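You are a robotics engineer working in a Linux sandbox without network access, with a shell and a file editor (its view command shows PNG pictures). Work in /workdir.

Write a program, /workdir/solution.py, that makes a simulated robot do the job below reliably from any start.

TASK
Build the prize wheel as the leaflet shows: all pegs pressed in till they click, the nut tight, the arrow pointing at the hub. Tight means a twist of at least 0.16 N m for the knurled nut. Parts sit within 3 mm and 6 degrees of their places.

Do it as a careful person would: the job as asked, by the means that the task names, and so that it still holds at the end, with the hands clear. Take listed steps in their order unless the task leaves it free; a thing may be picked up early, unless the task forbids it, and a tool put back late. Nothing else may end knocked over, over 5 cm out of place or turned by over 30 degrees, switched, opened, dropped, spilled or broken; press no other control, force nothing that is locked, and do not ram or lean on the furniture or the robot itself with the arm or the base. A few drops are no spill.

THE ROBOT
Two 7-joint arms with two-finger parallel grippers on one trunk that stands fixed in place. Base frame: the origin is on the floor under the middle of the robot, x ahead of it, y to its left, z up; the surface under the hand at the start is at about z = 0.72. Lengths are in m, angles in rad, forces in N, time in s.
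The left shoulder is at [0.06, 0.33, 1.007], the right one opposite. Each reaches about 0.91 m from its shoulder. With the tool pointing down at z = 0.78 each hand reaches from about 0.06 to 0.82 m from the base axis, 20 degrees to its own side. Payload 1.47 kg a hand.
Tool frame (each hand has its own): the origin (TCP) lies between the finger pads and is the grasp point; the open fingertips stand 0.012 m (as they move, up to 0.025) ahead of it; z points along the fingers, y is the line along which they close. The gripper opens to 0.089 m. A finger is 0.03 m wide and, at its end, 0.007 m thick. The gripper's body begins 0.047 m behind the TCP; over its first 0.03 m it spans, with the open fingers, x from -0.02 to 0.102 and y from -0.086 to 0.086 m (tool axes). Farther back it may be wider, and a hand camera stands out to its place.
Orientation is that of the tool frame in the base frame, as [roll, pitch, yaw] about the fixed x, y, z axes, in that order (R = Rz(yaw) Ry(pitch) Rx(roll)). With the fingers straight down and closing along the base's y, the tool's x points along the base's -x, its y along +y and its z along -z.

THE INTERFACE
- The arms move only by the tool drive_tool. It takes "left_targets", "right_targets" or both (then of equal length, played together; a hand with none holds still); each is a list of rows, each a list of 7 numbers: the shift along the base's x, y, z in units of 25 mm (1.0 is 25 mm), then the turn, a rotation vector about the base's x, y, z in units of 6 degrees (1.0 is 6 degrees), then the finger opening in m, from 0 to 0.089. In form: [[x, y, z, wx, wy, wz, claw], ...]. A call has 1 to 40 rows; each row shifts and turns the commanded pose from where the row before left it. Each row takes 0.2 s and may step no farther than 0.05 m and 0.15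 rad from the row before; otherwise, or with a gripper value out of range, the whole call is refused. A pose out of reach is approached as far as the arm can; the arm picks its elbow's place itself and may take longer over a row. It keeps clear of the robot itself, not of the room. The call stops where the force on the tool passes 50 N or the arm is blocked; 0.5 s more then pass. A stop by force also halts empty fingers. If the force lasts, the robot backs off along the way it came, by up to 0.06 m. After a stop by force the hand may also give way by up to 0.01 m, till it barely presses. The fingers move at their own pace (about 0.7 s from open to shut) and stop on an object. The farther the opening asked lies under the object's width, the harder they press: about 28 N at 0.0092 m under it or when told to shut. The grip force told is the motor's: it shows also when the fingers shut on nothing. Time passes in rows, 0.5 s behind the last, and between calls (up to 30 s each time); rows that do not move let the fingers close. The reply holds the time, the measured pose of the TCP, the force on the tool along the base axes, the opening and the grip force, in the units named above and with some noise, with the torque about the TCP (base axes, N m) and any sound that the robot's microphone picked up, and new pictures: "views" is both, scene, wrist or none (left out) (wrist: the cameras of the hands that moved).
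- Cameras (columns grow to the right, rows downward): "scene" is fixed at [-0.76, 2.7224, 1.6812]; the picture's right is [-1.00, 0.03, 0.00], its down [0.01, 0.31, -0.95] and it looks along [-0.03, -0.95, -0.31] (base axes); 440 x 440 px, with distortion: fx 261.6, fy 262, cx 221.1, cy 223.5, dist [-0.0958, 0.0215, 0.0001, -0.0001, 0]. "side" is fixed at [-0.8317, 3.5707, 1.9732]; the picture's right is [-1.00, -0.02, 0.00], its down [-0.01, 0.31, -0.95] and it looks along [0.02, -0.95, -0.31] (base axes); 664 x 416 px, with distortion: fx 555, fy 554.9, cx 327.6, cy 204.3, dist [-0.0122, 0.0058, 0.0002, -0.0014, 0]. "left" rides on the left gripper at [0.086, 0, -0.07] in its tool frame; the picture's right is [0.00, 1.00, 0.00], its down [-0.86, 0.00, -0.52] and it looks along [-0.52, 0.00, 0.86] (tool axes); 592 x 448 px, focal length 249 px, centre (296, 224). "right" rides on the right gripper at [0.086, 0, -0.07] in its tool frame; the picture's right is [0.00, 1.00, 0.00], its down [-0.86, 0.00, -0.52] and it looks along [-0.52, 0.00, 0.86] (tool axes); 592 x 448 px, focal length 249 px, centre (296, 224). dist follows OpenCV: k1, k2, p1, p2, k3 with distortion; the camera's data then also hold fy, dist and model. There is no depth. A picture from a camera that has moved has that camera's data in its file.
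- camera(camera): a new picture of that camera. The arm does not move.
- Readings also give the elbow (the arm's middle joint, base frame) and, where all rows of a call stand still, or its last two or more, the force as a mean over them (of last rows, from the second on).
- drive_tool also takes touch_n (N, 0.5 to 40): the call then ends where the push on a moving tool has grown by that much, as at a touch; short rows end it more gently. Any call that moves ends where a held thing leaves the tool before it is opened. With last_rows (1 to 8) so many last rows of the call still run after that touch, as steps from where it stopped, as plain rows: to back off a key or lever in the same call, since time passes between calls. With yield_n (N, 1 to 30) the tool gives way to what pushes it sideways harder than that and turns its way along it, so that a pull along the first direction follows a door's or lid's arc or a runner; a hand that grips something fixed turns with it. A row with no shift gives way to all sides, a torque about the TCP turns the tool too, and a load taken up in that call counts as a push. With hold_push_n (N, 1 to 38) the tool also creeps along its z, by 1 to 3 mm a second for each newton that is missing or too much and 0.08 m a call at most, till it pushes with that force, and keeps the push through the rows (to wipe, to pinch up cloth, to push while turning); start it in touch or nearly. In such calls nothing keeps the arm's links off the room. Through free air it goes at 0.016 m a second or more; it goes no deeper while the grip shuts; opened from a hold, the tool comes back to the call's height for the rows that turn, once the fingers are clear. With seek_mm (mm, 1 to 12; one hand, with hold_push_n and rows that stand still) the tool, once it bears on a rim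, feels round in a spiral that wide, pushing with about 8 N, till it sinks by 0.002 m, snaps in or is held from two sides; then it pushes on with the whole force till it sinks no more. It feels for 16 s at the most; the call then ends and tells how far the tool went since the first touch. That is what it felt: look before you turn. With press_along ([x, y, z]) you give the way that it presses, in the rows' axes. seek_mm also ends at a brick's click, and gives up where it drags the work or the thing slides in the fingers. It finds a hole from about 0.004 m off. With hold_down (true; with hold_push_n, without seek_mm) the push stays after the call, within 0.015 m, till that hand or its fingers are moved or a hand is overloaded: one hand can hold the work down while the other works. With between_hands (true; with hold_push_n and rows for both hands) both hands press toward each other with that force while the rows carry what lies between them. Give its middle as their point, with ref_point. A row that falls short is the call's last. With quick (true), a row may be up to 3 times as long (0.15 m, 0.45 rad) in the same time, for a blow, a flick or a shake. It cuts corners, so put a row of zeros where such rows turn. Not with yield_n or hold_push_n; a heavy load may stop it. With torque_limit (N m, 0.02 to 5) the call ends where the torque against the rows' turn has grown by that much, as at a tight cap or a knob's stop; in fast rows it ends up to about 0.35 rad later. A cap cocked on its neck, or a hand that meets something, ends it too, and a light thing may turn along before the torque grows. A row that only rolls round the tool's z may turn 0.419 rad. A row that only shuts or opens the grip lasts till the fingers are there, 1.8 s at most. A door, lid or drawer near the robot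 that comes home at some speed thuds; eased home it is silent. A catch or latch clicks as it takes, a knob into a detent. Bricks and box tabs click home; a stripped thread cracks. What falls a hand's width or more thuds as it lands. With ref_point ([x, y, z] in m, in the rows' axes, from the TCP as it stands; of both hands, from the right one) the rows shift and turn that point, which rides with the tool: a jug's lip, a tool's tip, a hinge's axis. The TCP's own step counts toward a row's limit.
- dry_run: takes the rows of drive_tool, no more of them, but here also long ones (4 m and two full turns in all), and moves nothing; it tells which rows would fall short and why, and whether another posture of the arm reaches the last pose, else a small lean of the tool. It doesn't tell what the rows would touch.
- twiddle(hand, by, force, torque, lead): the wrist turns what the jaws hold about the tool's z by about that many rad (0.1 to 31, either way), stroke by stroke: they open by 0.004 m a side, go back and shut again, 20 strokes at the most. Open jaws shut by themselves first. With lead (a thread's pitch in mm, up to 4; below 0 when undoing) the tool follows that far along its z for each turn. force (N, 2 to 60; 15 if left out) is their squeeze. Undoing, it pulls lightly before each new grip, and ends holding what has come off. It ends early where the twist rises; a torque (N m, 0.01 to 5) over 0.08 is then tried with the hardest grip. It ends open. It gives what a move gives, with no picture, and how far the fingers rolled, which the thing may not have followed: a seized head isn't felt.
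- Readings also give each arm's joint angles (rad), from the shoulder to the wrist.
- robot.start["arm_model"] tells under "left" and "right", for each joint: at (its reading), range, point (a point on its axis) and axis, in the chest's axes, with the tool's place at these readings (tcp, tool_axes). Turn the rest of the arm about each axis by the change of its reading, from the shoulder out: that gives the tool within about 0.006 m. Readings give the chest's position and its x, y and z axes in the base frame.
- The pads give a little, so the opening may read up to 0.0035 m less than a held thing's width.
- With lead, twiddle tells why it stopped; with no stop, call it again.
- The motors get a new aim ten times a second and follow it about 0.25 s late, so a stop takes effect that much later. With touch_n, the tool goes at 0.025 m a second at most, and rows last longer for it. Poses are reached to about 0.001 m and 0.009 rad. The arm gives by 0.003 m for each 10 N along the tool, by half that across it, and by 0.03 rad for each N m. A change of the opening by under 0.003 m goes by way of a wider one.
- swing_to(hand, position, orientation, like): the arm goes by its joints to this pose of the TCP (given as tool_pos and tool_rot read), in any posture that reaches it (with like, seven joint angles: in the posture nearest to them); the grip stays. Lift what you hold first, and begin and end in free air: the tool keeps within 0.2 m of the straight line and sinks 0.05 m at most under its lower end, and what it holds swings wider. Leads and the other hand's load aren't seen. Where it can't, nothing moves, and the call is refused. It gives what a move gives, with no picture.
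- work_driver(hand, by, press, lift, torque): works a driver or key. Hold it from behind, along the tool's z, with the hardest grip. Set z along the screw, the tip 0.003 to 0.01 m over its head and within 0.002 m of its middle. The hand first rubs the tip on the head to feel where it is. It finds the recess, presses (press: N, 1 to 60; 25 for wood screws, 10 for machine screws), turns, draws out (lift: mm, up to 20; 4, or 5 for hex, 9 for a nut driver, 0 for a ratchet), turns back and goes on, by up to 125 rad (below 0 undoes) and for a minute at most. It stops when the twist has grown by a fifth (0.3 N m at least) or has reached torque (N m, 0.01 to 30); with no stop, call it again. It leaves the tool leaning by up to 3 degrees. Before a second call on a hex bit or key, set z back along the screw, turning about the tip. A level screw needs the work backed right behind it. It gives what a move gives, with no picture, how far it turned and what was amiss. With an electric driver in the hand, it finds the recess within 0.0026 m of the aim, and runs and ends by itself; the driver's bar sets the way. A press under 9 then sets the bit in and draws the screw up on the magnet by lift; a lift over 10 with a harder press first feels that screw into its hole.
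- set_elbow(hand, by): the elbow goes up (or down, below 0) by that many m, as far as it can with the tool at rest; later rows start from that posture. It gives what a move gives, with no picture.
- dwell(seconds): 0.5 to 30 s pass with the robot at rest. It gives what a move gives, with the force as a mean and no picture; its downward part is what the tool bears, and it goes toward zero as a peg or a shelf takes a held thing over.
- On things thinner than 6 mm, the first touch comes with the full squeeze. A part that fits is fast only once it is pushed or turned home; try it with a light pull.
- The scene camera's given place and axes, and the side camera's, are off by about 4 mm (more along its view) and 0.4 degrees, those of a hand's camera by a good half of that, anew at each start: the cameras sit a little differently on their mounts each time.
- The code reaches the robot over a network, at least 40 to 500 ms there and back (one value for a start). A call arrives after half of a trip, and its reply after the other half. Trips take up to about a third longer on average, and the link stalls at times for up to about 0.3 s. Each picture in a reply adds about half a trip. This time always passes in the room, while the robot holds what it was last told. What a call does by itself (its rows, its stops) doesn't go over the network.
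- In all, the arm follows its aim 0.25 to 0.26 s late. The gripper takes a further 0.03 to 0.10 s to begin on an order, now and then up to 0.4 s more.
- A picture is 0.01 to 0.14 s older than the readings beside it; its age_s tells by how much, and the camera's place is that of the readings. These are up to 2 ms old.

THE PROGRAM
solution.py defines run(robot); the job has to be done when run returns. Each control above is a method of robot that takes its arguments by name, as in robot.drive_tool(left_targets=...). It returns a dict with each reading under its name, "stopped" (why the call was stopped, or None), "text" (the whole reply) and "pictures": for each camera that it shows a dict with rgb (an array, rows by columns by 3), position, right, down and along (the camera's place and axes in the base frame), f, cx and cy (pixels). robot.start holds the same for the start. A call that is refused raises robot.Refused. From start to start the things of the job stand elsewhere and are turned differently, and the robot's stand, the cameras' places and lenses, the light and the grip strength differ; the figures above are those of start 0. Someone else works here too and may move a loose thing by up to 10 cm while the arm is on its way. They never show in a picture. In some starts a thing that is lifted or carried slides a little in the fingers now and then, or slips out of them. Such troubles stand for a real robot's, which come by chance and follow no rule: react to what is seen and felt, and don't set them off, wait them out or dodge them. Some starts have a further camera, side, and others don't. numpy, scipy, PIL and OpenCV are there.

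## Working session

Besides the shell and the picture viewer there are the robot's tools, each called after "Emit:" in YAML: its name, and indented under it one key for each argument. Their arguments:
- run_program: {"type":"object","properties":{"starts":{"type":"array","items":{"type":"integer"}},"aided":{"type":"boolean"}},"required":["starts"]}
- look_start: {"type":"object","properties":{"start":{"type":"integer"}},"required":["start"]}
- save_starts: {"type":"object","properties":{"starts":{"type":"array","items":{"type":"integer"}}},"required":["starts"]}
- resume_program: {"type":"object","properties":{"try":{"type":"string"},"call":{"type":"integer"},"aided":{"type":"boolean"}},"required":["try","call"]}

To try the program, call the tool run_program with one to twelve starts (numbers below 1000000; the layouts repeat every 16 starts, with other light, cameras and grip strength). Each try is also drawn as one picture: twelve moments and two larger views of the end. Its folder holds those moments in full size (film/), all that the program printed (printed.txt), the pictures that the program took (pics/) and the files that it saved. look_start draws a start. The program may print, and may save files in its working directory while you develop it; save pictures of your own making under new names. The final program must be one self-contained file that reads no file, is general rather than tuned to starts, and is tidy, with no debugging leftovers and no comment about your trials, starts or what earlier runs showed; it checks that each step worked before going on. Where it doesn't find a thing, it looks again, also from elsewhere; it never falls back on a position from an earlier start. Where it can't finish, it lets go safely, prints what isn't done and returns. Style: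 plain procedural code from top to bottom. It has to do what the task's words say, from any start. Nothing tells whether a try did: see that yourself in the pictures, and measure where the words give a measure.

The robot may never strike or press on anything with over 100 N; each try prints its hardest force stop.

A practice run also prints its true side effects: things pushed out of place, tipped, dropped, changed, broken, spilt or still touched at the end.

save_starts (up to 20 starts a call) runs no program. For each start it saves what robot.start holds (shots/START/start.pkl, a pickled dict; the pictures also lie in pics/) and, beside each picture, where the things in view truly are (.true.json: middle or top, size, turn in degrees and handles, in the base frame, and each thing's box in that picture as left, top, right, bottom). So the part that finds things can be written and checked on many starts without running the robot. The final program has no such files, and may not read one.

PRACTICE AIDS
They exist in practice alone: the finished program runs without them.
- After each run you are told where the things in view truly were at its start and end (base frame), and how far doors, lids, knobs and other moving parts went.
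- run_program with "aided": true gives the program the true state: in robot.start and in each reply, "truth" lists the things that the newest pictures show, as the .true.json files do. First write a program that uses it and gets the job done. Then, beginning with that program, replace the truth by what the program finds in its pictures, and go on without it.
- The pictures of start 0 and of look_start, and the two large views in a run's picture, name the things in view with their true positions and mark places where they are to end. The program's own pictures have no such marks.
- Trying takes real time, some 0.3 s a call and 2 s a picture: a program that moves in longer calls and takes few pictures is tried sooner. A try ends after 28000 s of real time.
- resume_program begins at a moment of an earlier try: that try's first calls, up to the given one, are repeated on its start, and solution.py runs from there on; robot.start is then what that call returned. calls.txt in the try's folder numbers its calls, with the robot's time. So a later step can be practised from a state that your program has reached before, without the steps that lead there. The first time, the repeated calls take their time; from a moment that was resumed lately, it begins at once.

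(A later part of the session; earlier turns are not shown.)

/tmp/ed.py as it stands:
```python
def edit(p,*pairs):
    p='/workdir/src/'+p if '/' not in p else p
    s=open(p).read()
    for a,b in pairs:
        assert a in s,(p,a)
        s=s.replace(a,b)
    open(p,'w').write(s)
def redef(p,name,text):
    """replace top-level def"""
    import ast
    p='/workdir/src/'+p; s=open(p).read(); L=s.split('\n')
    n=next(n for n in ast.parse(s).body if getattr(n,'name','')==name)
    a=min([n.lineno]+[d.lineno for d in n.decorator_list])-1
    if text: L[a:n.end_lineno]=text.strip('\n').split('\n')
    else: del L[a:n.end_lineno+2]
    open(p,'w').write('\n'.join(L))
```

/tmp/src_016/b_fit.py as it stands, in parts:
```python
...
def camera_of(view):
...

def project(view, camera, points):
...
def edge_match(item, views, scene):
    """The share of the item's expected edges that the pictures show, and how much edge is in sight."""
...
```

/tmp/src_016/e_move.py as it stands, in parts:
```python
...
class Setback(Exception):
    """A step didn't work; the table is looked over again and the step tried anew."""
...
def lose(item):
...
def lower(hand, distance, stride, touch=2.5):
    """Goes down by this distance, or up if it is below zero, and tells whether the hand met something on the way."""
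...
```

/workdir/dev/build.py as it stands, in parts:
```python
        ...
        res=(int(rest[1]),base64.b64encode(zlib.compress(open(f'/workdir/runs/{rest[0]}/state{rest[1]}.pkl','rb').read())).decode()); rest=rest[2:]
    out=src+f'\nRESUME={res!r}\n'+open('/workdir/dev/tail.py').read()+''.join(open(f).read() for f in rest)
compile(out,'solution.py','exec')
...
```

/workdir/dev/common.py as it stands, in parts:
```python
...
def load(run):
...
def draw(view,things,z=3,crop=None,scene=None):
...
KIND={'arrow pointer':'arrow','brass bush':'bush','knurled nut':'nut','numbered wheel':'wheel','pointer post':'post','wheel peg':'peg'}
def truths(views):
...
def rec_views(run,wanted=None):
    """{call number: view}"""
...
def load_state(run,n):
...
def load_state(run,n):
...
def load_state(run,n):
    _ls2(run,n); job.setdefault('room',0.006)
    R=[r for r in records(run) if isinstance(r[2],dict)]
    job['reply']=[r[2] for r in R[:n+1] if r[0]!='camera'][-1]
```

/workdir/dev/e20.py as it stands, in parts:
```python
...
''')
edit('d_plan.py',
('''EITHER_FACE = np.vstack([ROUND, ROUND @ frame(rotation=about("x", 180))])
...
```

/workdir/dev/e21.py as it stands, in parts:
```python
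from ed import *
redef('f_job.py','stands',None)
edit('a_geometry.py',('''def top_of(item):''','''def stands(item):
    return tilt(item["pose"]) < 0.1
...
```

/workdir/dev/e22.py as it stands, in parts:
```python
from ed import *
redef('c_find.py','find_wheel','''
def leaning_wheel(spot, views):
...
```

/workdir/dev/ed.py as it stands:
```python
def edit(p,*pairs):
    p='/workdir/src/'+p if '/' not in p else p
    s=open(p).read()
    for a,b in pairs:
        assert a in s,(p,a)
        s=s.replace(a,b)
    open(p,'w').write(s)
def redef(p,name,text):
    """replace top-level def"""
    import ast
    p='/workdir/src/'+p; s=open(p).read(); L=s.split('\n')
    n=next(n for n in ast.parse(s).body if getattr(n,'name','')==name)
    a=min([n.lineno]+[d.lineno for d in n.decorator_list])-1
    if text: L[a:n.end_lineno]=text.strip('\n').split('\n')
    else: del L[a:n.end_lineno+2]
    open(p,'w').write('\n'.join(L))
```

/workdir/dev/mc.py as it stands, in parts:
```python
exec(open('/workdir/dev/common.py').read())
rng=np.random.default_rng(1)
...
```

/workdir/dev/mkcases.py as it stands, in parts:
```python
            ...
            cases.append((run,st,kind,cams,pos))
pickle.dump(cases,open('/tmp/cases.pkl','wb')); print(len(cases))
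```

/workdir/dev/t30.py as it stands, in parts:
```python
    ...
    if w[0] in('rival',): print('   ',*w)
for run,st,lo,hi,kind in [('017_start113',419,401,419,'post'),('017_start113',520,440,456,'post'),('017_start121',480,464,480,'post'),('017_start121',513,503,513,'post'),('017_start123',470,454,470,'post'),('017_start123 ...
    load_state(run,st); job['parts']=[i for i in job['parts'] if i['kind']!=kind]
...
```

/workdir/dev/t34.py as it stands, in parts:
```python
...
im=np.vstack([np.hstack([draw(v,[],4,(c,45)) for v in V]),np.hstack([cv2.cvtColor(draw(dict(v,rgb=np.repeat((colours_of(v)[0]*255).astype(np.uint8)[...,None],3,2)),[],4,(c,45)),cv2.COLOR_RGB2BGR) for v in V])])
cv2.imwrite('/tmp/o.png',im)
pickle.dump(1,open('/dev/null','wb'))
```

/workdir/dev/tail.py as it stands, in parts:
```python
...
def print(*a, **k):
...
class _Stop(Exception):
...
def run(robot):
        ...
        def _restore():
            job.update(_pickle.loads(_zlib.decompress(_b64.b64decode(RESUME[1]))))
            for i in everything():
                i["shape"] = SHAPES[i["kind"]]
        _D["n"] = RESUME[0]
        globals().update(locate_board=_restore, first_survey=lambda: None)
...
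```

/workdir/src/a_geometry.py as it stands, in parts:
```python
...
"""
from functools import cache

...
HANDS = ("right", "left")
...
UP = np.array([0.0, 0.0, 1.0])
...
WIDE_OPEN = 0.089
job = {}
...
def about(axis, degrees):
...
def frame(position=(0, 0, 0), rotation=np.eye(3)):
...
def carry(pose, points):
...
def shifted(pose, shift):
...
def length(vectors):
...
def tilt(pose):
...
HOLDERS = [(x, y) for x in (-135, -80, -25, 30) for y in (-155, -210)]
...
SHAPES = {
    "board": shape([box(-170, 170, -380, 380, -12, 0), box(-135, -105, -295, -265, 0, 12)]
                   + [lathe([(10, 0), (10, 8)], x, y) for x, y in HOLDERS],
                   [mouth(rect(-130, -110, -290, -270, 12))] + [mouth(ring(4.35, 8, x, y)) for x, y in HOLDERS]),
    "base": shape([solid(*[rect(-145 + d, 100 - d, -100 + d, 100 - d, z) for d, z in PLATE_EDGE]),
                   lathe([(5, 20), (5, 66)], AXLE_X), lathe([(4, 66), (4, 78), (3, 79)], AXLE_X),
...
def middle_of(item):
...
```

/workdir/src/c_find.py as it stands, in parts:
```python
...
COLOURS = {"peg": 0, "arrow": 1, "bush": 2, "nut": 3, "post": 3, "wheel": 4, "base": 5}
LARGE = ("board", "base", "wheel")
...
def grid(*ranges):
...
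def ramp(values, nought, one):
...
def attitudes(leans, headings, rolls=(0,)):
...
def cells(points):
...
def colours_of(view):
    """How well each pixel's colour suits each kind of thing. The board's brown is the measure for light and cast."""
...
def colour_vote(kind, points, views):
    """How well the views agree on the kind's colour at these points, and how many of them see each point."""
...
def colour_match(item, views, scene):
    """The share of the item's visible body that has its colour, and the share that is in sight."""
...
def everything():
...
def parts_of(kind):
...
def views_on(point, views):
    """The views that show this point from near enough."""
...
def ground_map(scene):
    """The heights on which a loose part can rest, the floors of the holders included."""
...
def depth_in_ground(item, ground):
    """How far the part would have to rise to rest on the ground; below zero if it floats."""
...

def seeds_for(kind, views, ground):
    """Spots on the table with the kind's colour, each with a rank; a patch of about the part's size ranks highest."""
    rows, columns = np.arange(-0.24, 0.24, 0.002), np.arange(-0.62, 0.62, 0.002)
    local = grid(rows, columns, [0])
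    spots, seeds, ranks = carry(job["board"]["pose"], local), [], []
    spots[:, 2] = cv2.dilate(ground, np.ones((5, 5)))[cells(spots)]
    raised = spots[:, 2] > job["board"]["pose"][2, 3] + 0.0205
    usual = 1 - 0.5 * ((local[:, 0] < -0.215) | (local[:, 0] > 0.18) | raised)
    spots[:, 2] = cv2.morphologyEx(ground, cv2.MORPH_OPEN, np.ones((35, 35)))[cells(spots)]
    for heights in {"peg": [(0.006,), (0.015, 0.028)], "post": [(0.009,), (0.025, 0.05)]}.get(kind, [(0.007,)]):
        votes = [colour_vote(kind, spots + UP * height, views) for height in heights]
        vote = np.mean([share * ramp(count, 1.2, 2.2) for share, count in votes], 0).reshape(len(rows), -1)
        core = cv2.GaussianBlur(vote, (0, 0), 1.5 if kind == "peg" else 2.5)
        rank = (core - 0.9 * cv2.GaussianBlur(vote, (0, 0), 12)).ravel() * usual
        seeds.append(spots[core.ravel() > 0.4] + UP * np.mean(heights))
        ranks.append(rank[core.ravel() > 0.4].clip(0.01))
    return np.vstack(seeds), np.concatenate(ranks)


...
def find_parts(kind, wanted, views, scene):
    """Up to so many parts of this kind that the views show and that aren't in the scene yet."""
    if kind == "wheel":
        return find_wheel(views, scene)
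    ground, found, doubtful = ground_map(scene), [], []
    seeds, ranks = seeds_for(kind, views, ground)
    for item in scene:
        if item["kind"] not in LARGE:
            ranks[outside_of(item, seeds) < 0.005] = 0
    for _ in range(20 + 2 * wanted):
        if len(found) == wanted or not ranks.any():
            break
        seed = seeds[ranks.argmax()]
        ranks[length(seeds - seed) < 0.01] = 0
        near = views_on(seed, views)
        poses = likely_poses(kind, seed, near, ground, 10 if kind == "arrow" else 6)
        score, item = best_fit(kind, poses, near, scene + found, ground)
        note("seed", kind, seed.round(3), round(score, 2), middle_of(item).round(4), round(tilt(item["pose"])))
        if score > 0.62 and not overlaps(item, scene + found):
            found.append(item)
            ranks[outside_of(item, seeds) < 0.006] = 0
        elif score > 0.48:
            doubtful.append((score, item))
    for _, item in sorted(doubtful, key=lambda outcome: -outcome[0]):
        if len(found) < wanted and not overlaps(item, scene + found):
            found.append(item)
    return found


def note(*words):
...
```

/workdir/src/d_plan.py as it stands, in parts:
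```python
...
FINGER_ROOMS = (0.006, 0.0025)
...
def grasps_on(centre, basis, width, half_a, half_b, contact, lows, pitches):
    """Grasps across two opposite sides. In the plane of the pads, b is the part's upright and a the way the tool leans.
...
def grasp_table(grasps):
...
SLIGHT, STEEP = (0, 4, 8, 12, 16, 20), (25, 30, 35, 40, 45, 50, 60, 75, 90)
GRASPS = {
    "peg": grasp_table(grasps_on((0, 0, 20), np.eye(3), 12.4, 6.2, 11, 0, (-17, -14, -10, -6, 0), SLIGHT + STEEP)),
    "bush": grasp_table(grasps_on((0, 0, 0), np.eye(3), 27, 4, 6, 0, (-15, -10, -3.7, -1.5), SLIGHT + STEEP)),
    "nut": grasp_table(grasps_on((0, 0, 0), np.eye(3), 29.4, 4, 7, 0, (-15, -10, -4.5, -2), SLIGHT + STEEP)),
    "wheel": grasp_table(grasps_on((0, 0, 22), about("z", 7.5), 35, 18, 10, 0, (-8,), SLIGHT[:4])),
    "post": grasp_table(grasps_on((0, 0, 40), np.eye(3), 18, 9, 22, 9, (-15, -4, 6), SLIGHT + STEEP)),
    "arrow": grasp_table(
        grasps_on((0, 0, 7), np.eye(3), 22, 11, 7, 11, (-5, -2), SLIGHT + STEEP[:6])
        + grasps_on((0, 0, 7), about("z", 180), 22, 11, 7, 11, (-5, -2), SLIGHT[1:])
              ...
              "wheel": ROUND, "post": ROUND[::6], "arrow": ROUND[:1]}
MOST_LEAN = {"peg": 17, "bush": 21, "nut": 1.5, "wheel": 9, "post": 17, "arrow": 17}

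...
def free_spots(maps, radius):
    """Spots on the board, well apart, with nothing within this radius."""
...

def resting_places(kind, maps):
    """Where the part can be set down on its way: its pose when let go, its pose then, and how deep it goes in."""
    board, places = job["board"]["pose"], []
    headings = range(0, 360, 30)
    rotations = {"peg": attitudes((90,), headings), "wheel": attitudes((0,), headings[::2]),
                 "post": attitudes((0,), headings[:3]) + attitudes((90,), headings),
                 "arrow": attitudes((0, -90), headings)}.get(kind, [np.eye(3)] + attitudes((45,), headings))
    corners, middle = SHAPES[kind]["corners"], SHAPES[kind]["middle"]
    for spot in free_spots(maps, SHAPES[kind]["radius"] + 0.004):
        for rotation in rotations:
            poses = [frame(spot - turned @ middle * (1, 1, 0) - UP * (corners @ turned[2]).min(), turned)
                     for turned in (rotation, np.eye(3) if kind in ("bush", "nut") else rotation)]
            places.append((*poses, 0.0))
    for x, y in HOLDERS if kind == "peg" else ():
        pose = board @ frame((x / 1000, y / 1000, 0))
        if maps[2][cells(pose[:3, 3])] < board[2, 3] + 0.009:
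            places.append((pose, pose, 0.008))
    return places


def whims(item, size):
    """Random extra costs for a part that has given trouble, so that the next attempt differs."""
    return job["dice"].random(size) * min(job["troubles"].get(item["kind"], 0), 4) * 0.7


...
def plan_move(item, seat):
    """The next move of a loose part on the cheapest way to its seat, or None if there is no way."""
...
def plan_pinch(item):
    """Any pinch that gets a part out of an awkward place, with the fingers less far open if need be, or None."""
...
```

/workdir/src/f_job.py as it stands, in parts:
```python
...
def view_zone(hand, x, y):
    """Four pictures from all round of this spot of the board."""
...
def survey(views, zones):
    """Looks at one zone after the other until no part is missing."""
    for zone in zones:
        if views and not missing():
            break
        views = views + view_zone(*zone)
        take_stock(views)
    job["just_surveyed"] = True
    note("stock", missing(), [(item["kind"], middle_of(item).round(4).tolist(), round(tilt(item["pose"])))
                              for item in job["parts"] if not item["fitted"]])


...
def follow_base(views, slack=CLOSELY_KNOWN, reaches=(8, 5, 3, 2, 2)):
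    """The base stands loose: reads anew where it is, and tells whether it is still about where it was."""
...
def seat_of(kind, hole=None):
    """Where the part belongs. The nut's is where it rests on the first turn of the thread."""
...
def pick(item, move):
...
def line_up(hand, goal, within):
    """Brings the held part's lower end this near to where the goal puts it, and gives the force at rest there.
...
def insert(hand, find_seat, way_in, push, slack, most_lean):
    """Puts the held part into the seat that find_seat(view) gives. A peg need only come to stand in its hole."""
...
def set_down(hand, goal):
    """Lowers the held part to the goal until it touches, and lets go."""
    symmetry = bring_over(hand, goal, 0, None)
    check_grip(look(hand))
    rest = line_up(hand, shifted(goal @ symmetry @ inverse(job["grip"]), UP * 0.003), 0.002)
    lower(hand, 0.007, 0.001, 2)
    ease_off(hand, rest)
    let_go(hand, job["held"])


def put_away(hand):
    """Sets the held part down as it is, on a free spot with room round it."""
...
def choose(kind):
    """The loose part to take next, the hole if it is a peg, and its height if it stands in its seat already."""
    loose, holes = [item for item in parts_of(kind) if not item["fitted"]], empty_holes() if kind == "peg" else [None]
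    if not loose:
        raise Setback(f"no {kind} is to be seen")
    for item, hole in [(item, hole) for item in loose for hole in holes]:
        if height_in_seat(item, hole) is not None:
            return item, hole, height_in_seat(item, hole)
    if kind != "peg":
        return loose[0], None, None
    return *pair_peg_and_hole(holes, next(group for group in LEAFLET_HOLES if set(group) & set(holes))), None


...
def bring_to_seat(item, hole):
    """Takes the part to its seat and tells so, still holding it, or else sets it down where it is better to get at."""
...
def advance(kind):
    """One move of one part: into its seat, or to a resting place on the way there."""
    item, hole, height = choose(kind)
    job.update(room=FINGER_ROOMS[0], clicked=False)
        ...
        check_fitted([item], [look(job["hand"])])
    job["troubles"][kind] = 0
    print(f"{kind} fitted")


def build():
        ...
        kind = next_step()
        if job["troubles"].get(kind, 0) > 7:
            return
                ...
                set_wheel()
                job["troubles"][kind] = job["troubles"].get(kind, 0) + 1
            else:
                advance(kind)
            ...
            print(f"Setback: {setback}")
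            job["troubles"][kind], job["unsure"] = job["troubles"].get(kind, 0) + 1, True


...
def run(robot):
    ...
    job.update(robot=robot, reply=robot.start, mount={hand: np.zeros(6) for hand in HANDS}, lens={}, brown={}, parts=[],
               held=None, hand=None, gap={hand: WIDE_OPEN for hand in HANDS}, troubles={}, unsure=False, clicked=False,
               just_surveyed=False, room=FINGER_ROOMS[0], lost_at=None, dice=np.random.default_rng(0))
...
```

```bash
cd /workdir && cat > dev/e23.py <<'EOF'
from ed import *
redef('c_find.py','seeds_for','''
def unexplained(view, kind, scene):
    """The view with the kind's colour wiped out where the small parts of the scene are."""
    colour = colours_of(view)[COLOURS[kind]].copy()
    for item in [item for item in scene if item["kind"] not in LARGE]:
        pixels, local = project(view, camera_of(view), carry(item["pose"], item["shape"]["corners"]))
        if local[:, 2].min() > 0.02:
            cv2.fillConvexPoly(colour, cv2.convexHull(pixels.round().astype(np.int32)), 0)
    return dict(view, colours={COLOURS[kind]: colour})


def seeds_for(kind, views, scene, ground):
    """Spots on the table with the kind's colour, each with a rank; a patch of about the part's size ranks highest."""
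    rows, columns = np.arange(-0.24, 0.24, 0.002), np.arange(-0.62, 0.62, 0.002)
    local, views = grid(rows, columns, [0]), [unexplained(view, kind, scene) for view in views]
    spots, seeds, ranks = carry(job["board"]["pose"], local), [], []
    spots[:, 2] = cv2.dilate(ground, np.ones((5, 5)))[cells(spots)]
    raised = spots[:, 2] > job["board"]["pose"][2, 3] + 0.0205
    odd = (local[:, 0] < -0.215) | (local[:, 0] > 0.18) | raised
    usual = 1 - 0.5 * odd * ramp(length((spots - job["lost_at"])[:, :2]), 0.08, 0.16)
    spots[:, 2] = cv2.morphologyEx(ground, cv2.MORPH_OPEN, np.ones((35, 35)))[cells(spots)]
    for heights in {"peg": [(0.006,), (0.015, 0.028)], "post": [(0.009,), (0.025, 0.05)]}.get(kind, [(0.007,)]):
        votes = [colour_vote(kind, spots + UP * height, views) for height in heights]
        vote = np.mean([share * ramp(count, 1.2, 2.2) for share, count in votes], 0).reshape(len(rows), -1)
        core = cv2.GaussianBlur(vote, (0, 0), 1.5 if kind == "peg" else 2.5)
        rank = (core - 0.9 * cv2.GaussianBlur(vote, (0, 0), 12)).ravel() * usual
        seeds.append(spots[core.ravel() > 0.4] + UP * np.mean(heights))
        ranks.append(rank[core.ravel() > 0.4].clip(0.01))
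    return np.vstack(seeds), np.concatenate(ranks)
''')
edit('c_find.py',('seeds_for(kind, views, ground)\n    for item','seeds_for(kind, views, scene, ground)\n    for item'))
EOF
dev/py e23.py
(dev/py t35.py 0 > /tmp/a.txt 2>&1 &) ; dev/py t35.py 1 > /tmp/b.txt 2>&1; sleep 20; sort /tmp/a.txt /tmp/b.txt > /tmp/after.txt; diff /tmp/before.txt /tmp/after.txt | grep '^>'
```

```text
(no output)
```

```bash
cd /workdir && wc -l /tmp/after.txt; grep -n "unexplained" src/c_find.py; grep -E "peg|nut" /tmp/after.txt
```

```text
36 /tmp/after.txt
320:def unexplained(view, kind, scene):
333:    local, views = grid(rows, columns, [0]), [unexplained(view, kind, scene) for view in views]grep: /tmp/after.txt: binary file matches
```

```bash
cd /workdir && pkill -f t35.py; cat > dev/cases.sh <<'EOF'
cd /workdir
dev/py t35.py 0 > /tmp/a1.txt 2>&1 &
dev/py t35.py 1 > /tmp/b1.txt 2>&1 &
wait
sort /tmp/a1.txt /tmp/b1.txt > $1
EOF
time bash dev/cases.sh /tmp/after.txt; wc -l /tmp/after.txt;  diff -a /tmp/before.txt /tmp/after.txt | grep -a '^>'
```

```text
41 /tmp/after.txt
> start113 80 nut seeds 1 err 0.8 tilt 16 best 0.67 [([0.548, -0.124, 0.741], 18)]
> start114 343 peg seeds 22 err tilt best 0.38 [([0.326, 0.157, 0.007], 90)]
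> start114 71 nut seeds 1 err 0.1 tilt 0 best 0.72 [([0.576, 0.042, 0.781], 0)]
> start115 275 peg seeds 2 err 0.6 tilt 90 best 0.74 [([0.518, 0.069, 0.781], 90)]
> start25 231 peg seeds 10 err 0.2 tilt 87 best 0.66 [([0.522, -0.081, 0.739], 90)]
> start99 231 peg seeds 5 err 1.3 tilt 90 best 0.67 [([0.419, -0.168, 0.727], 90)]
> start99 352 peg seeds 22 err tilt best 0.27 [([0.108, -0.129, 0.052], 90)]
> start99 43 wheel seeds 0 err 0.4 tilt 0 best 0 [([0.527, 0.275, 0.748], 0)]
real	2m25.728s
user	3m57.711s
sys	0m6.560s
```

```bash
cd /workdir && cat > dev/t36.py <<'EOF'
import common
from common import *
log=[]
common.note=lambda *w: log.append(w) if w[0]=='seed' else None
rows=[]
for run,st,kind,cams,pos in pickle.load(open('/tmp/cases.pkl','rb')):
    if (run[4:],st) not in [('start114',305),('start121',318),('start25',231)]: continue
    load_state(run,st); job['lost_at']=pos
    V=[v for v in rec_views(run,set(cams)).values()]
    T=[t for t in truths(V) if KIND.get(t['name'])==kind]
    follow_base(V)
    gone=[p for p in parts_of(kind) if not p['fitted'] and min(length(middle_of(p)-t['centre']) for t in T)>0.004 and views_on(middle_of(p),V) ]
    p=max(gone,key=lambda p:-colour_match(p,V,everything())[0]); job['parts']=[i for i in job['parts'] if i is not p]
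    del log[:]; f=find_parts(kind,1,V,everything())[0]
    print(run,[w[3] for w in log],edge_match(f,V,everything()),colour_match(f,V,everything()),depth_in_ground(f,ground_map(everything())))
    c=middle_of(f)
    rows.append(np.hstack([draw(v,[f],4,(c,28),everything()) for v in V]+[draw(dict(v,rgb=np.repeat((colours_of(v)[0]*255).astype(np.uint8)[...,None],3,2)),[],4,(c,28)) for v in V[:3]]))
cv2.imwrite('/tmp/o.png',np.vstack(rows))
EOF
dev/py t36.py
```

```text
015_start25 [np.float64(0.25), np.float64(0.25), np.float64(0.39), np.float64(0.2), np.float64(0.52), np.float64(0.22), np.float64(0.53), np.float64(0.24), np.float64(0.21), np.float64(0.66)] (np.float64(0.6645709161111546), np.float64(92.9799041439766)) (np.float64(0.7183467640596277), np.float64(2.2666666666666666)) -0.00046100766438161855
017_start114 [np.float64(0.59), np.float64(0.61), np.float64(0.61), np.float64(0.61), np.float64(0.37), np.float64(0.39), np.float64(0.61), np.float64(0.31), np.float64(0.61), np.float64(0.2), np.float64(0.45), np.float64(0.23), np.float64(0.6), np.float64(0.61), np.float64(0.21), np.float64(0.21), np.float64(0.18), np.float64(0.24), np.float64(0.21), np.float64(0.16), np.float64(0.39), np.float64(0.61)] (np.float64(0.6099180299221587), np.float64(115.78856591025195)) (np.float64(0.7868362426757812), np.float64(4.0)) -0.00022384037310196891
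017_start121 [np.float64(0.6), np.float64(0.6), np.float64(0.26), np.float64(0.6), np.float64(0.26), np.float64(0.25), np.float64(0.5), np.float64(0.24), np.float64(0.24), np.float64(0.55), np.float64(0.26), np.float64(0.22), np.float64(0.57), np.float64(0.6), np.float64(0.27), np.float64(0.26), np.float64(0.6), np.float64(0.26), np.float64(0.25), np.float64(0.26), np.float64(0.26), np.float64(0.25)] (np.float64(0.599457411165656), np.float64(115.70354411219463)) (np.float64(0.7115974265311841), np.float64(3.95)) 0
```

View /tmp/o.png

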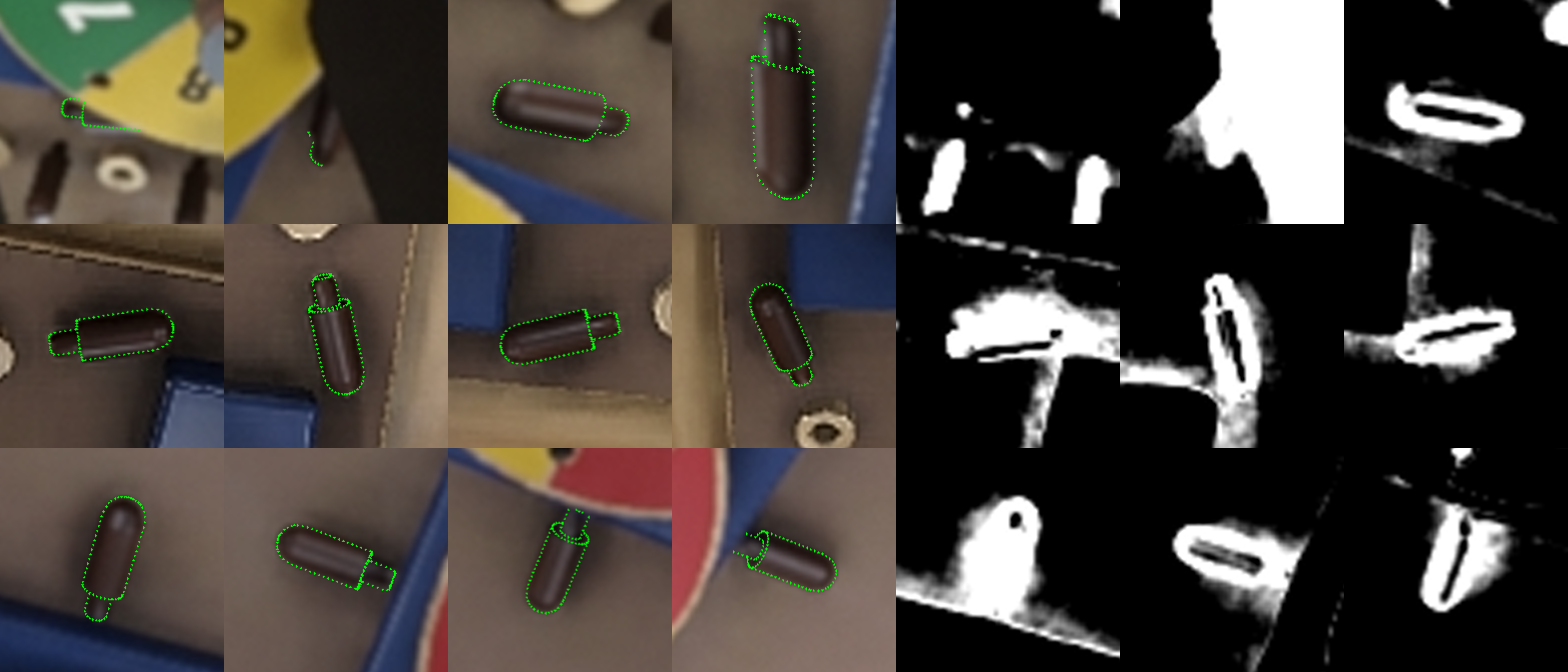

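```bash
cd /workdir && cat > dev/e24.py <<'EOF'
from ed import *
edit('c_find.py',('        elif score > 0.48:','        elif score > 0.48 - 0.02 * min(job["troubles"].get(kind, 0), 4):'))
edit('d_plan.py',
('''    "nut": grasp_table(grasps_on((0, 0, 0), np.eye(3), 29.4, 4, 7, 0, (-15, -10, -4.5, -2), SLIGHT + STEEP)),
''','''    "nut": grasp_table(grasps_on((0, 0, 0), np.eye(3), 29.4, 4, 7, 0, (-15, -10, -4.5, -2), SLIGHT + STEEP)
                       + grasps_on((0, 0, 2), about("x", 180), 29.4, 18, 5, 0, (-3,), (50, 55, 60))),
'''),
('''    "post": grasp_table(grasps_on((0, 0, 40), np.eye(3), 18, 9, 22, 9, (-15, -4, 6), SLIGHT + STEEP)),
''','''    "post": grasp_table(grasps_on((0, 0, 40), np.eye(3), 18, 9, 22, 9, (-15, -4, 6), SLIGHT + STEEP)
                        + grasps_on((0, 0, 31), about("x", 180), 18, 9, 31, 9, (-4,), (45,))),
'''))
redef('d_plan.py','resting_places','''
def resting_places(kind, maps):
    """Where the part can be set down on its way: its pose when let go, its pose then, and how deep it goes in."""
    board, places = job["board"]["pose"], []
    corners, middle = SHAPES[kind]["corners"], SHAPES[kind]["middle"]
    for spot in free_spots(maps, SHAPES[kind]["radius"] + 0.004):
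        for leans, headings in RESTS[kind]:
            for heading in headings:
                poses = [frame(spot - turned @ middle * (1, 1, 0) - UP * (corners @ turned[2]).min(), turned)
                         for turned in attitudes(leans, [heading])]
                places.append((poses[0], poses[-1], 0.0))
    for x, y in HOLDERS if kind == "peg" else ():
        pose = board @ frame((x / 1000, y / 1000, 0))
        if maps[2][cells(pose[:3, 3])] < board[2, 3] + 0.009:
            places.append((pose, pose, 0.008))
    return places
''')
edit('d_plan.py',('''MOST_LEAN = {''','''# By kind, the ways to set it down: its lean when let go and, if it then tips, after that; and the headings for this.
HEADINGS = range(0, 360, 30)
RESTS = {"peg": [((90,), HEADINGS)], "bush": [((0,), [0]), ((45, 0), HEADINGS)],
         "nut": [((0,), [0]), ((45, 0), HEADINGS), ((100, 90), HEADINGS)], "wheel": [((0,), HEADINGS[::2])],
         "post": [((0,), HEADINGS[:3]), ((90,), HEADINGS)], "arrow": [((0,), HEADINGS), ((-90,), HEADINGS)]}
MOST_LEAN = {'''))
edit('f_job.py',
('''        views = views + view_zone(*zone)
''','''        views = views[-8:] + view_zone(*zone)
'''),
('''    rest = line_up(hand, shifted(goal @ symmetry @ inverse(job["grip"]), UP * 0.003), 0.002)
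    lower(hand, 0.007, 0.001, 2)
''','''    rest = line_up(hand, shifted(goal @ symmetry @ inverse(job["grip"]), UP * 0.009), 0.002)
    lower(hand, 0.013, 0.001, 2)
'''),
('''    if not loose:
        raise Setback''','''    if not loose:
        note_trouble(kind)
        raise Setback'''),
('''                job["troubles"][kind] = job["troubles"].get(kind, 0) + 1
            else''','''                note_trouble(kind)
            else'''),
('''            job["troubles"][kind], job["unsure"] = job["troubles"].get(kind, 0) + 1, True
''','''            note_trouble(kind)
            job["unsure"] = True
'''))
s=open('/workdir/src/f_job.py').read()
s=s.replace('        note_trouble(kind)\n','        job["troubles"][kind] += 1\n').replace('job["troubles"].get(kind, 0)','job["troubles"][kind]').replace('troubles={},','troubles=Counter(),')
open('/workdir/src/f_job.py','w').write(s)
edit('c_find.py',('job["troubles"].get(kind, 0)','job["troubles"][kind]'))
edit('d_plan.py',('job["troubles"].get(item["kind"], 0)','job["troubles"][item["kind"]]'))
edit('a_geometry.py',('from functools import cache','from collections import Counter\nfrom functools import cache'))
edit('/workdir/dev/common.py',("job.setdefault('room',0.006)","job.setdefault('room',0.006); job['troubles']=Counter(job['troubles'])"))
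edit('/workdir/dev/tail.py',('''            for i in everything():
                i["shape"] = SHAPES[i["kind"]]
''','''            job["troubles"] = Counter(job["troubles"])
            for i in everything():
                i["shape"] = SHAPES[i["kind"]]
'''))
EOF
dev/py e24.py; grep -n "troubles" src/*.py
cat > dev/t37.py <<'EOF'
import common
from common import *
common.note=lambda *w: print('  ',*w) if w[0] in('plan','pinch') else None
g=GRASPS['nut']
for p,c in zip(g['poses'],g['costs']):
    if tilt(p)<89: print(round(tilt(p)),p[:3,3]*1000,round(c,2))
for run,st,lo,hi,kind in [('017_start126',93,80,93,'nut'),('017_start126',214,200,214,'nut'),('017_start113',520,440,456,'post')]:
    load_state(run,st); job['parts']=[i for i in job['parts'] if i['kind']!=kind]; job['troubles']=Counter()
    V=[v for v in rec_views(run,set(range(lo,hi+1))).values() if v['gap']>0.08][-4:]
    f=find_parts(kind,1,V,everything()); job['parts']+=f; it=f[0]
    print(run,middle_of(it),tilt(it['pose']))
    for _ in range(5):
        t=time.time(); m=plan_move(it,seat_of(kind)); print('   t',round(time.time()-t,1))
        if m is None or m['depth'] is None: break
        it['pose']=m['after']; job['hand']=m['hand']
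EOF
dev/py t37.py
```

```text
src/c_find.py:381:        elif score > 0.48 - 0.02 * min(job["troubles"][kind], 4):
src/d_plan.py:244:    return job["dice"].random(size) * min(job["troubles"][item["kind"]], 4) * 0.7
src/f_job.py:559:        job["troubles"][kind] += 1
src/f_job.py:638:    job["troubles"][kind] = 0
src/f_job.py:648:        if job["troubles"][kind] > 7:
src/f_job.py:661:                job["troubles"][kind] += 1
src/f_job.py:666:            job["troubles"][kind] += 1
src/f_job.py:687:               held=None, hand=None, gap={hand: WIDE_OPEN for hand in HANDS}, troubles=Counter(), unsure=False, clicked=False,
60 [ 12.5595  -0.     -20.3223] 1.08
60 [ 12.5595  -0.     -20.3223] 1.08
017_start126 [ 0.5619 -0.0967  0.7386] 179.72876555053006
   t 4.7
017_start126 [ 0.5519 -0.2195  0.7396] 177.80846661458017
   plan nut right cost 13.83 to [0.475 0.23  0.748] 100 lean 59 pitch 120
   t 4.7
   plan nut right cost 6.31 to [0.475 0.23  0.744] 45 lean 0 pitch 90
   t 4.6
   plan nut right cost 0.76 to seat 0 lean 0 pitch 0
   t 0.1
017_start113 [0.4768 0.1908 0.769 ] 179.70455505975252
   plan post right cost 12.75 to [ 0.695 -0.147  0.741] 90 lean 45 pitch 135
   t 1.8
   plan post left cost 6.66 to [0.545 0.19  0.732] 0 lean 45 pitch 45
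   t 1.6
   plan post left cost 0.14 to seat 0 lean 0 pitch 0
   t 0.1
```

```bash
cd /workdir && python - <<'EOF'
import sys; sys.path.insert(0,'dev')
from ed import *
edit('f_job.py',('''               held=None, hand=None, gap={hand: WIDE_OPEN for hand in HANDS}, troubles=Counter(), unsure=False, clicked=False,
               just_surveyed=False, room=FINGER_ROOMS[0], lost_at=None, dice=np.random.default_rng(0))''',
'''               held=None, hand=None, gap={hand: WIDE_OPEN for hand in HANDS}, troubles=Counter(), unsure=False,
               clicked=False, just_surveyed=False, room=FINGER_ROOMS[0], lost_at=None, dice=np.random.default_rng(0))'''))
EOF
cat > dev/resurvey.py <<'EOF'


# ---- dev: forget the next part at the resumed moment, stop once it is fitted
_advance2, _first = advance, []


def advance(kind):
    if not _first:
        _first.append(kind)
        for item in parts_of(kind):
            if not item["fitted"] and kind != "peg":
                lose(item)
        job["troubles"].clear()
        raise Setback("look again")
    if kind != _first[0]:
        raise _Stop()
    return _advance2(kind)


MAX_TIME = 3000
EOF
python dev/build.py debug 017_start126 93 dev/resurvey.py
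```

```text
2106 lines
```

Emit:
resume_program:
  try: "017_start126"
  call: 93
  aided: true

```text
start 126: the program ran to its end; ended at 413 s after 130 calls; force stops 0; side effects: none; picture: runs/018_start126/film.png
truly, at the start (base frame, m): brass bush middle [0.687, 0.228, 0.738], turned 83.0 degrees; numbered wheel middle [0.528, 0.285, 0.748], turned -35.0 degrees; pointer post middle [0.49, -0.24, 0.769], turned -90.0 degrees; arrow pointer middle [0.757, -0.304, 0.739], turned 112.0 degrees; wheel peg middle [0.422, -0.068, 0.738], turned -79.0 degrees; wheel peg middle [0.564, -0.117, 0.75], turned -116.0 degrees; wheel peg middle [0.598, -0.126, 0.75], turned 118.0 degrees; wheel peg middle [0.64, -0.115, 0.75], turned -90.0 degrees; wheel peg middle [0.451, -0.159, 0.75], turned 178.0 degrees; wheel peg middle [0.493, -0.208, 0.75], turned -172.0 degrees; wheel peg middle [0.612, -0.21, 0.75], turned 59.0 degrees; wheel peg middle [0.696, -0.163, 0.75], turned -69.0 degrees; knurled nut middle [0.57, -0.24, 0.739], turned -90.0 degrees; prize wheel base middle [0.588, 0.04, 0.771], turned -90.0 degrees; brown job board middle [0.61, 0.04, 0.732], turned -90.0 degrees
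truly, at the end (base frame, m): brass bush middle [0.565, 0.04, 0.758], turned 80.0 degrees; numbered wheel middle [0.528, 0.285, 0.748], turned -35.0 degrees; pointer post middle [0.49, -0.24, 0.769], turned -90.0 degrees; arrow pointer middle [0.757, -0.304, 0.739], turned 112.0 degrees; wheel peg middle [0.422, -0.068, 0.738], turned -79.0 degrees; wheel peg middle [0.564, -0.117, 0.75], turned -116.0 degrees; wheel peg middle [0.598, -0.126, 0.75], turned 118.0 degrees; wheel peg middle [0.64, -0.115, 0.75], turned -90.0 degrees; wheel peg middle [0.451, -0.159, 0.75], turned 178.0 degrees; wheel peg middle [0.493, -0.208, 0.75], turned -172.0 degrees; wheel peg middle [0.612, -0.21, 0.75], turned 59.0 degrees; wheel peg middle [0.696, -0.163, 0.75], turned -69.0 degrees; knurled nut middle [0.475, 0.191, 0.739], turned -88.0 degrees
Setback: look again
Setback: the base has been moved
Setback: the fingers met something beside the nut
Setback: the fingers met something beside the nut
Setback: the fingers met something beside the nut
Setback: the fingers met something beside the nut
Setback: the fingers met something beside the nut
Setback: the fingers met something beside the nut
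Not fitted: 1 post, 1 arrow, 1 nut, 8 peg
```

```bash
cd /workdir && head -60 runs/018_start126/log.txt | cut -c1-190; sed -n 40,62p runs/018_start126/calls.txt | cut -c1-150; echo; sed -n 40,62p runs/017_start126/calls.txt | cut -c1-150
```

```text
PRINT Setback: look again
  #94 163.5 drive r 3 {'quick': True} [ 0.4953 -0.0651  0.9379] [179.9   4.9 154.8] F [0.1, -0.3, -0.5] g 0.0888 0.0 
  #95 camera r pic 0
      truth: wheel [0.528 0.285 0.748] T0 y-35.0 err[  36.6 -245.    32. ]; peg [ 0.564 -0.117  0.75 ] T0 y-116.0 err[34.4 -9.7  0.6]; peg [ 0.493 -0.208  0.75 ] T0 y-172.0 err[  5.2   2.5 -
  #96 166.3 drive r 8 {'quick': True} [ 0.5676 -0.0741  0.9367] [179.8 -20.   70.1] F [-0.3, -0.3, 0.6] g 0.0888 0.1 
  #97 camera r pic 1
      truth: wheel [0.528 0.285 0.748] T0 y-35.0 err[  36.6 -245.    32. ]; peg [ 0.564 -0.117  0.75 ] T0 y-116.0 err[34.4 -9.7  0.6]; peg [ 0.493 -0.208  0.75 ] T0 y-172.0 err[  5.2   2.5 -
  #98 169.0 drive r 8 {'quick': True} [ 0.5828 -0.106   0.938 ] [-180.   -19.7  -20.3] F [-0.3, -0.8, 0.0] g 0.0888 0.1 
  #99 camera r pic 2
      truth: wheel [0.528 0.285 0.748] T0 y-35.0 err[  36.6 -245.    32. ]; peg [ 0.564 -0.117  0.75 ] T0 y-116.0 err[34.4 -9.7  0.6]; peg [ 0.493 -0.208  0.75 ] T0 y-172.0 err[  5.2   2.5 -
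  #100 171.7 drive r 8 {'quick': True} [ 0.5422 -0.1731  0.9404] [ 180.     4.7 -105. ] F [-0.2, -0.6, 0.0] g 0.0888 0.0 
  #101 camera r pic 3
      truth: wheel [0.528 0.285 0.748] T0 y-35.0 err[  36.6 -245.    32. ]; peg [ 0.564 -0.117  0.75 ] T0 y-116.0 err[34.4 -9.7  0.6]; peg [ 0.493 -0.208  0.75 ] T0 y-172.0 err[  5.2   2.5 -
wheel 0.06 1563 [0.5648 0.0388 0.764 ] -96.5
wheel 0.07 1565 [0.5664 0.0331 0.764 ] -111.3
in seat nut []
rival nut 0.51 1 0.31 175
seed nut [ 0.566 -0.076  0.739] 0.51 [ 0.566  -0.0754  0.7391] 1
rival nut 0.51 1 0.31 176
seed nut [ 0.576 -0.074  0.739] 0.51 [ 0.566  -0.0754  0.7391] 1
rival nut 0.51 1 0.31 176
seed nut [ 0.556 -0.072  0.739] 0.51 [ 0.566  -0.0754  0.7391] 1
rival nut 0.47 8 0.31 175
seed nut [ 0.572 -0.084  0.739] 0.47 [ 0.5655 -0.075   0.7397] 8
rival nut 0.51 1 0.31 175
seed nut [ 0.56  -0.084  0.739] 0.51 [ 0.5659 -0.0754  0.7391] 1
rival nut 0.32 29 0.28 168
seed nut [ 0.566 -0.066  0.739] 0.32 [ 0.5665 -0.0743  0.7401] 29
seed nut [0.396 0.116 0.727] 0.19 [0.3933 0.1116 0.7312] 29
seed nut [0.396 0.106 0.727] 0.14 [0.3924 0.0965 0.7306] 29
rival nut 0.46 34 0.27 168
seed nut [ 0.564 -0.064  0.756] 0.46 [ 0.5664 -0.0735  0.7449] 34
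seed nut [0.396 0.044 0.727] 0.19 [0.3912 0.0401 0.7292] 28
seed nut [0.396 0.096 0.727] 0.13 [0.3936 0.0972 0.7329] 41
seed nut [0.398 0.126 0.727] 0.22 [0.3925 0.1172 0.7295] 26
seed nut [0.396 0.034 0.727] 0.13 [0.3879 0.0301 0.7234] 31
seed nut [0.396 0.024 0.727] 0.16 [0.3922 0.0202 0.7303] 45
rival nut 0.43 37 0.26 167
seed nut [ 0.576 -0.064  0.756] 0.43 [ 0.5665 -0.0739  0.7444] 37
seed nut [0.396 0.012 0.727] 0.16 [0.393  0.0231 0.7321] 89
seed nut [0.396 0.054 0.727] 0.21 [0.3913 0.0424 0.7298] 39
seed nut [0.396 0.086 0.727] 0.15 [0.3913 0.0935 0.7273] 23
seed nut [ 0.396 -0.384  0.727] 0.1 [ 0.3891 -0.3928  0.7371] 82
seed nut [ 0.396 -0.364  0.727] 0.07 [ 0.3891 -0.3678  0.7345] 53
rival nut 0.34 66 0.31 125
seed nut [ 0.582 -0.066  0.739] 0.34 [ 0.5673 -0.0753  0.7506] 66
seed nut [ 0.848 -0.05   0.727] 0.28 [ 0.8527 -0.0481  0.7196] 35
rival peg 0.82 0 0.53 179
seed peg [ 0.492 -0.21   0.738] 0.82 [ 0.4923 -0.2086  0.7506] 0
rival peg 0.74 0 0.59 179
seed peg [ 0.568 -0.12   0.738] 0.74 [ 0.5636 -0.1177  0.7506] 0
stock [] [('post', [0.4893, -0.2407, 0.769], 0), ('arrow', [0.7569, -0.305, 0.739], 0), ('peg', [0.6959, -0.1638, 0.7506], 0), ('peg', [0.6116, -0.2108, 0.7506], 0), ('peg', [0.4504, -0.1595
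===== nut call 101 cpu 12
pinch nut right 2.07 0.029 0.006 lean 1
  #102 187.9 drive r 16 {'quick': True} [ 0.5668 -0.0853  0.7937] [-178.7   -0.7   88.6] F [0.3, 0.0, -0.8] g 0.0409 0.1 
  #103 camera r pic 4
      truth: bush [0.565 0.04  0.758] T0 y80.0 err[ 0.4 -4.1 -0. ]; wheel [0.528 0.285 0.748] T0 y-35.0 err[  37.5 -249.    32. ]
hover nut 0.59 [ 0.12  0.71 -0.01]
  #104 189.2 drive r 1  [ 0.5656 -0.0843  0.7796] [-179.2   -0.5   88.7] F [-0.5, 0.1, 0.2] g 0.0409 0.0 
  #105 190.7 drive r 4 {'touch_n': 4} [ 0.5658 -0.0842  0.7642] [-179.2   -0.5   88.1] F [0.1, 0.1, -0.8] g 0.0409 0.1 
40 83.4 s drive_tool
41 84.4 s drive_tool
42 86.0 s drive_tool
43 86.2 s camera
44 89.5 s drive_tool
45 89.6 s camera
46 90.8 s drive_tool
47 92.8 s drive_tool
48 93.8 s drive_tool
49 95.1 s drive_tool
50 98.8 s drive_tool
51 99.0 s camera
52 100.4 s drive_tool
53 101.2 s drive_tool
54 102.2 s drive_tool
55 103.1 s drive_tool
56 104.4 s drive_tool
57 105.4 s drive_tool
58 110.5 s drive_tool
59 111.3 s drive_tool
60 112.2 s drive_tool
61 113.6 s drive_tool
62 118.3 s drive_tool

40 86.4 s drive_tool
41 87.5 s drive_tool
42 89.0 s drive_tool
43 89.2 s camera
44 92.5 s drive_tool
45 92.8 s camera
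46 94.0 s drive_tool
47 96.0 s drive_tool
48 97.0 s drive_tool
49 98.1 s drive_tool
50 101.9 s drive_tool
51 102.1 s camera
52 103.5 s drive_tool
53 104.4 s drive_tool
54 105.3 s drive_tool
55 106.3 s drive_tool
56 107.6 s drive_tool
57 108.6 s drive_tool
58 110.6 s drive_tool
59 111.5 s drive_tool
60 112.4 s drive_tool
61 113.8 s drive_tool
62 115.4 s drive_tool
```

View /workdir/runs/018_start126/film.png

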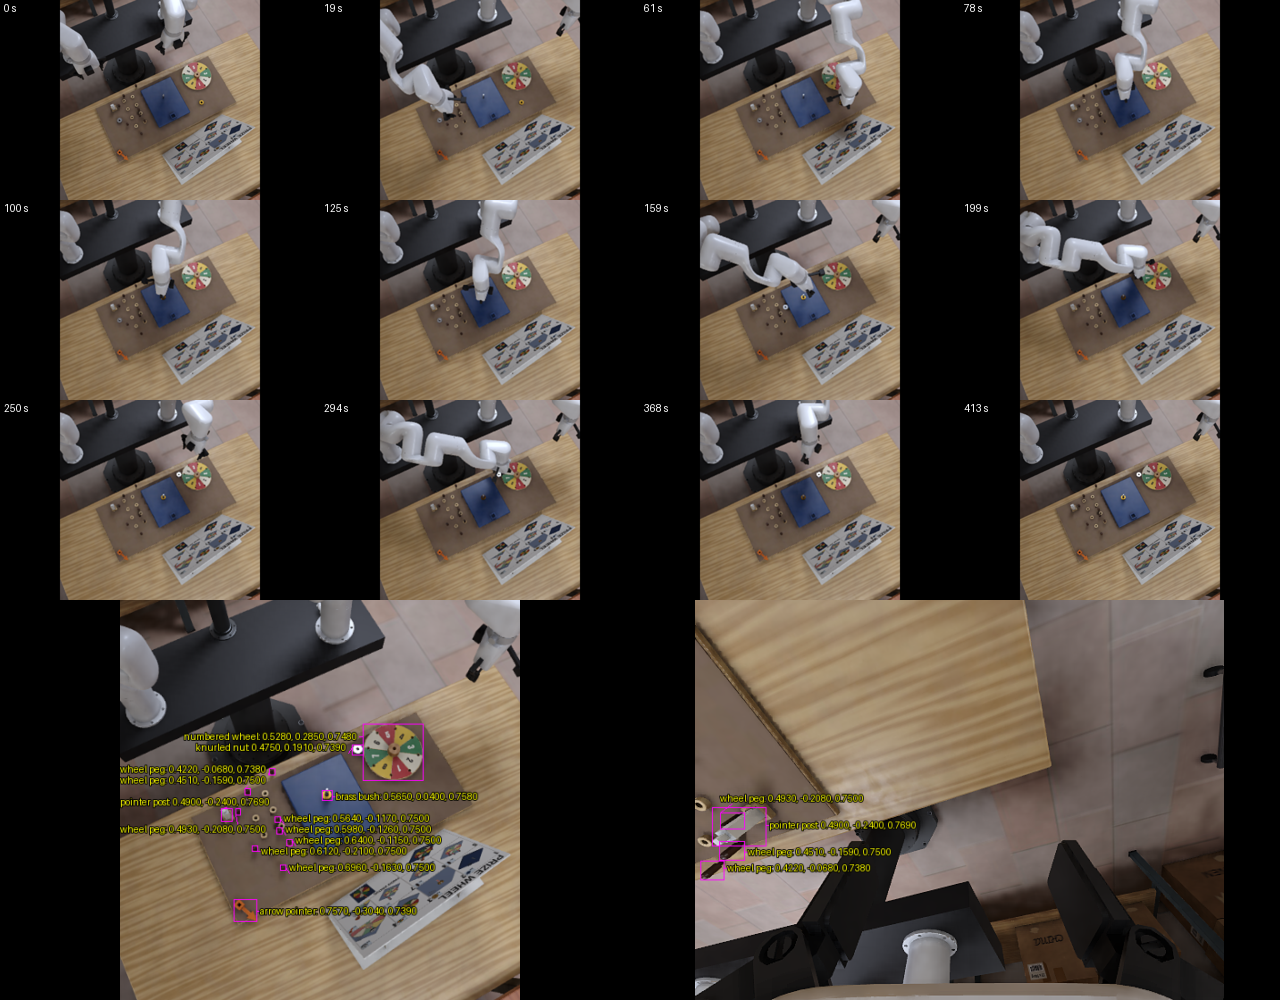

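```bash
cd /workdir && grep -nE "^stock|=====|PRINT|gripped|hover" runs/017_start126/log.txt | head -14 | cut -c1-170
```

```text
39:stock [] [('wheel', [0.5278, 0.2849, 0.748], 0), ('post', [0.4898, -0.2404, 0.769], 0), ('arrow', [0.7578, -0.3046, 0.739], 0), ('bush', [0.687, 0.2277, 0.738], 0), ('
40:===== bush call 21 cpu 26
44:hover bush 0.65 [ 0.02 -0.16 -0.  ]
49:gripped bush 0.0277 27.9 [-0.5 -0.2 20.1]
83:PRINT bush fitted
84:===== wheel call 43 cpu 28
88:hover wheel 0.53 [ 0.4  -0.46 -0.  ]
93:gripped wheel 0.0357 27.7 [ 0.9 -0.6 19.5]
148:PRINT wheel fitted
149:===== nut call 75 cpu 29
154:hover nut 0.64 [ 0.42  0.19 -0.  ]
160:gripped nut 0.0286 27.9 [ 0.3 -0.1 19.9]
164:PRINT Setback: the fingers are empty
209:stock [] [('post', [0.49, -0.241, 0.769], 0), ('arrow', [0.7578, -0.3046, 0.739], 0), ('peg', [0.6963, -0.1633, 0.7506], 0), ('peg', [0.6126, -0.211, 0.7506], 0), ('p
```

```bash
cd /workdir && cat > dev/flip.py <<'EOF'


# ---- dev: turn the nut over on purpose, then build till it is fitted
_advance2, _done = advance, []


def advance(kind):
    global check_scene, check_grip
    if not _done:
        _done.append(1)
        item, keep = parts_of("nut")[0], (check_scene, check_grip)
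        check_scene, check_grip = lambda item, view: None, lambda view: 0
        try:
            move = plan_pinch(item)
            pick(item, move)
            pose = item["pose"]
            put_away(move["hand"])
            job["parts"].append(item)
            item["pose"] = item["pose"] @ frame(rotation=about("x", 180))
            for _ in range(2):
                bring_to_seat(item, None)
        finally:
            check_scene, check_grip = keep
        note("FLIPPED")
        lose(item)
        raise Setback("look again")
    if kind == "peg":
        raise _Stop()
    return _advance2(kind)
EOF
python dev/build.py debug dev/flip.py
```

```text
2115 lines
```

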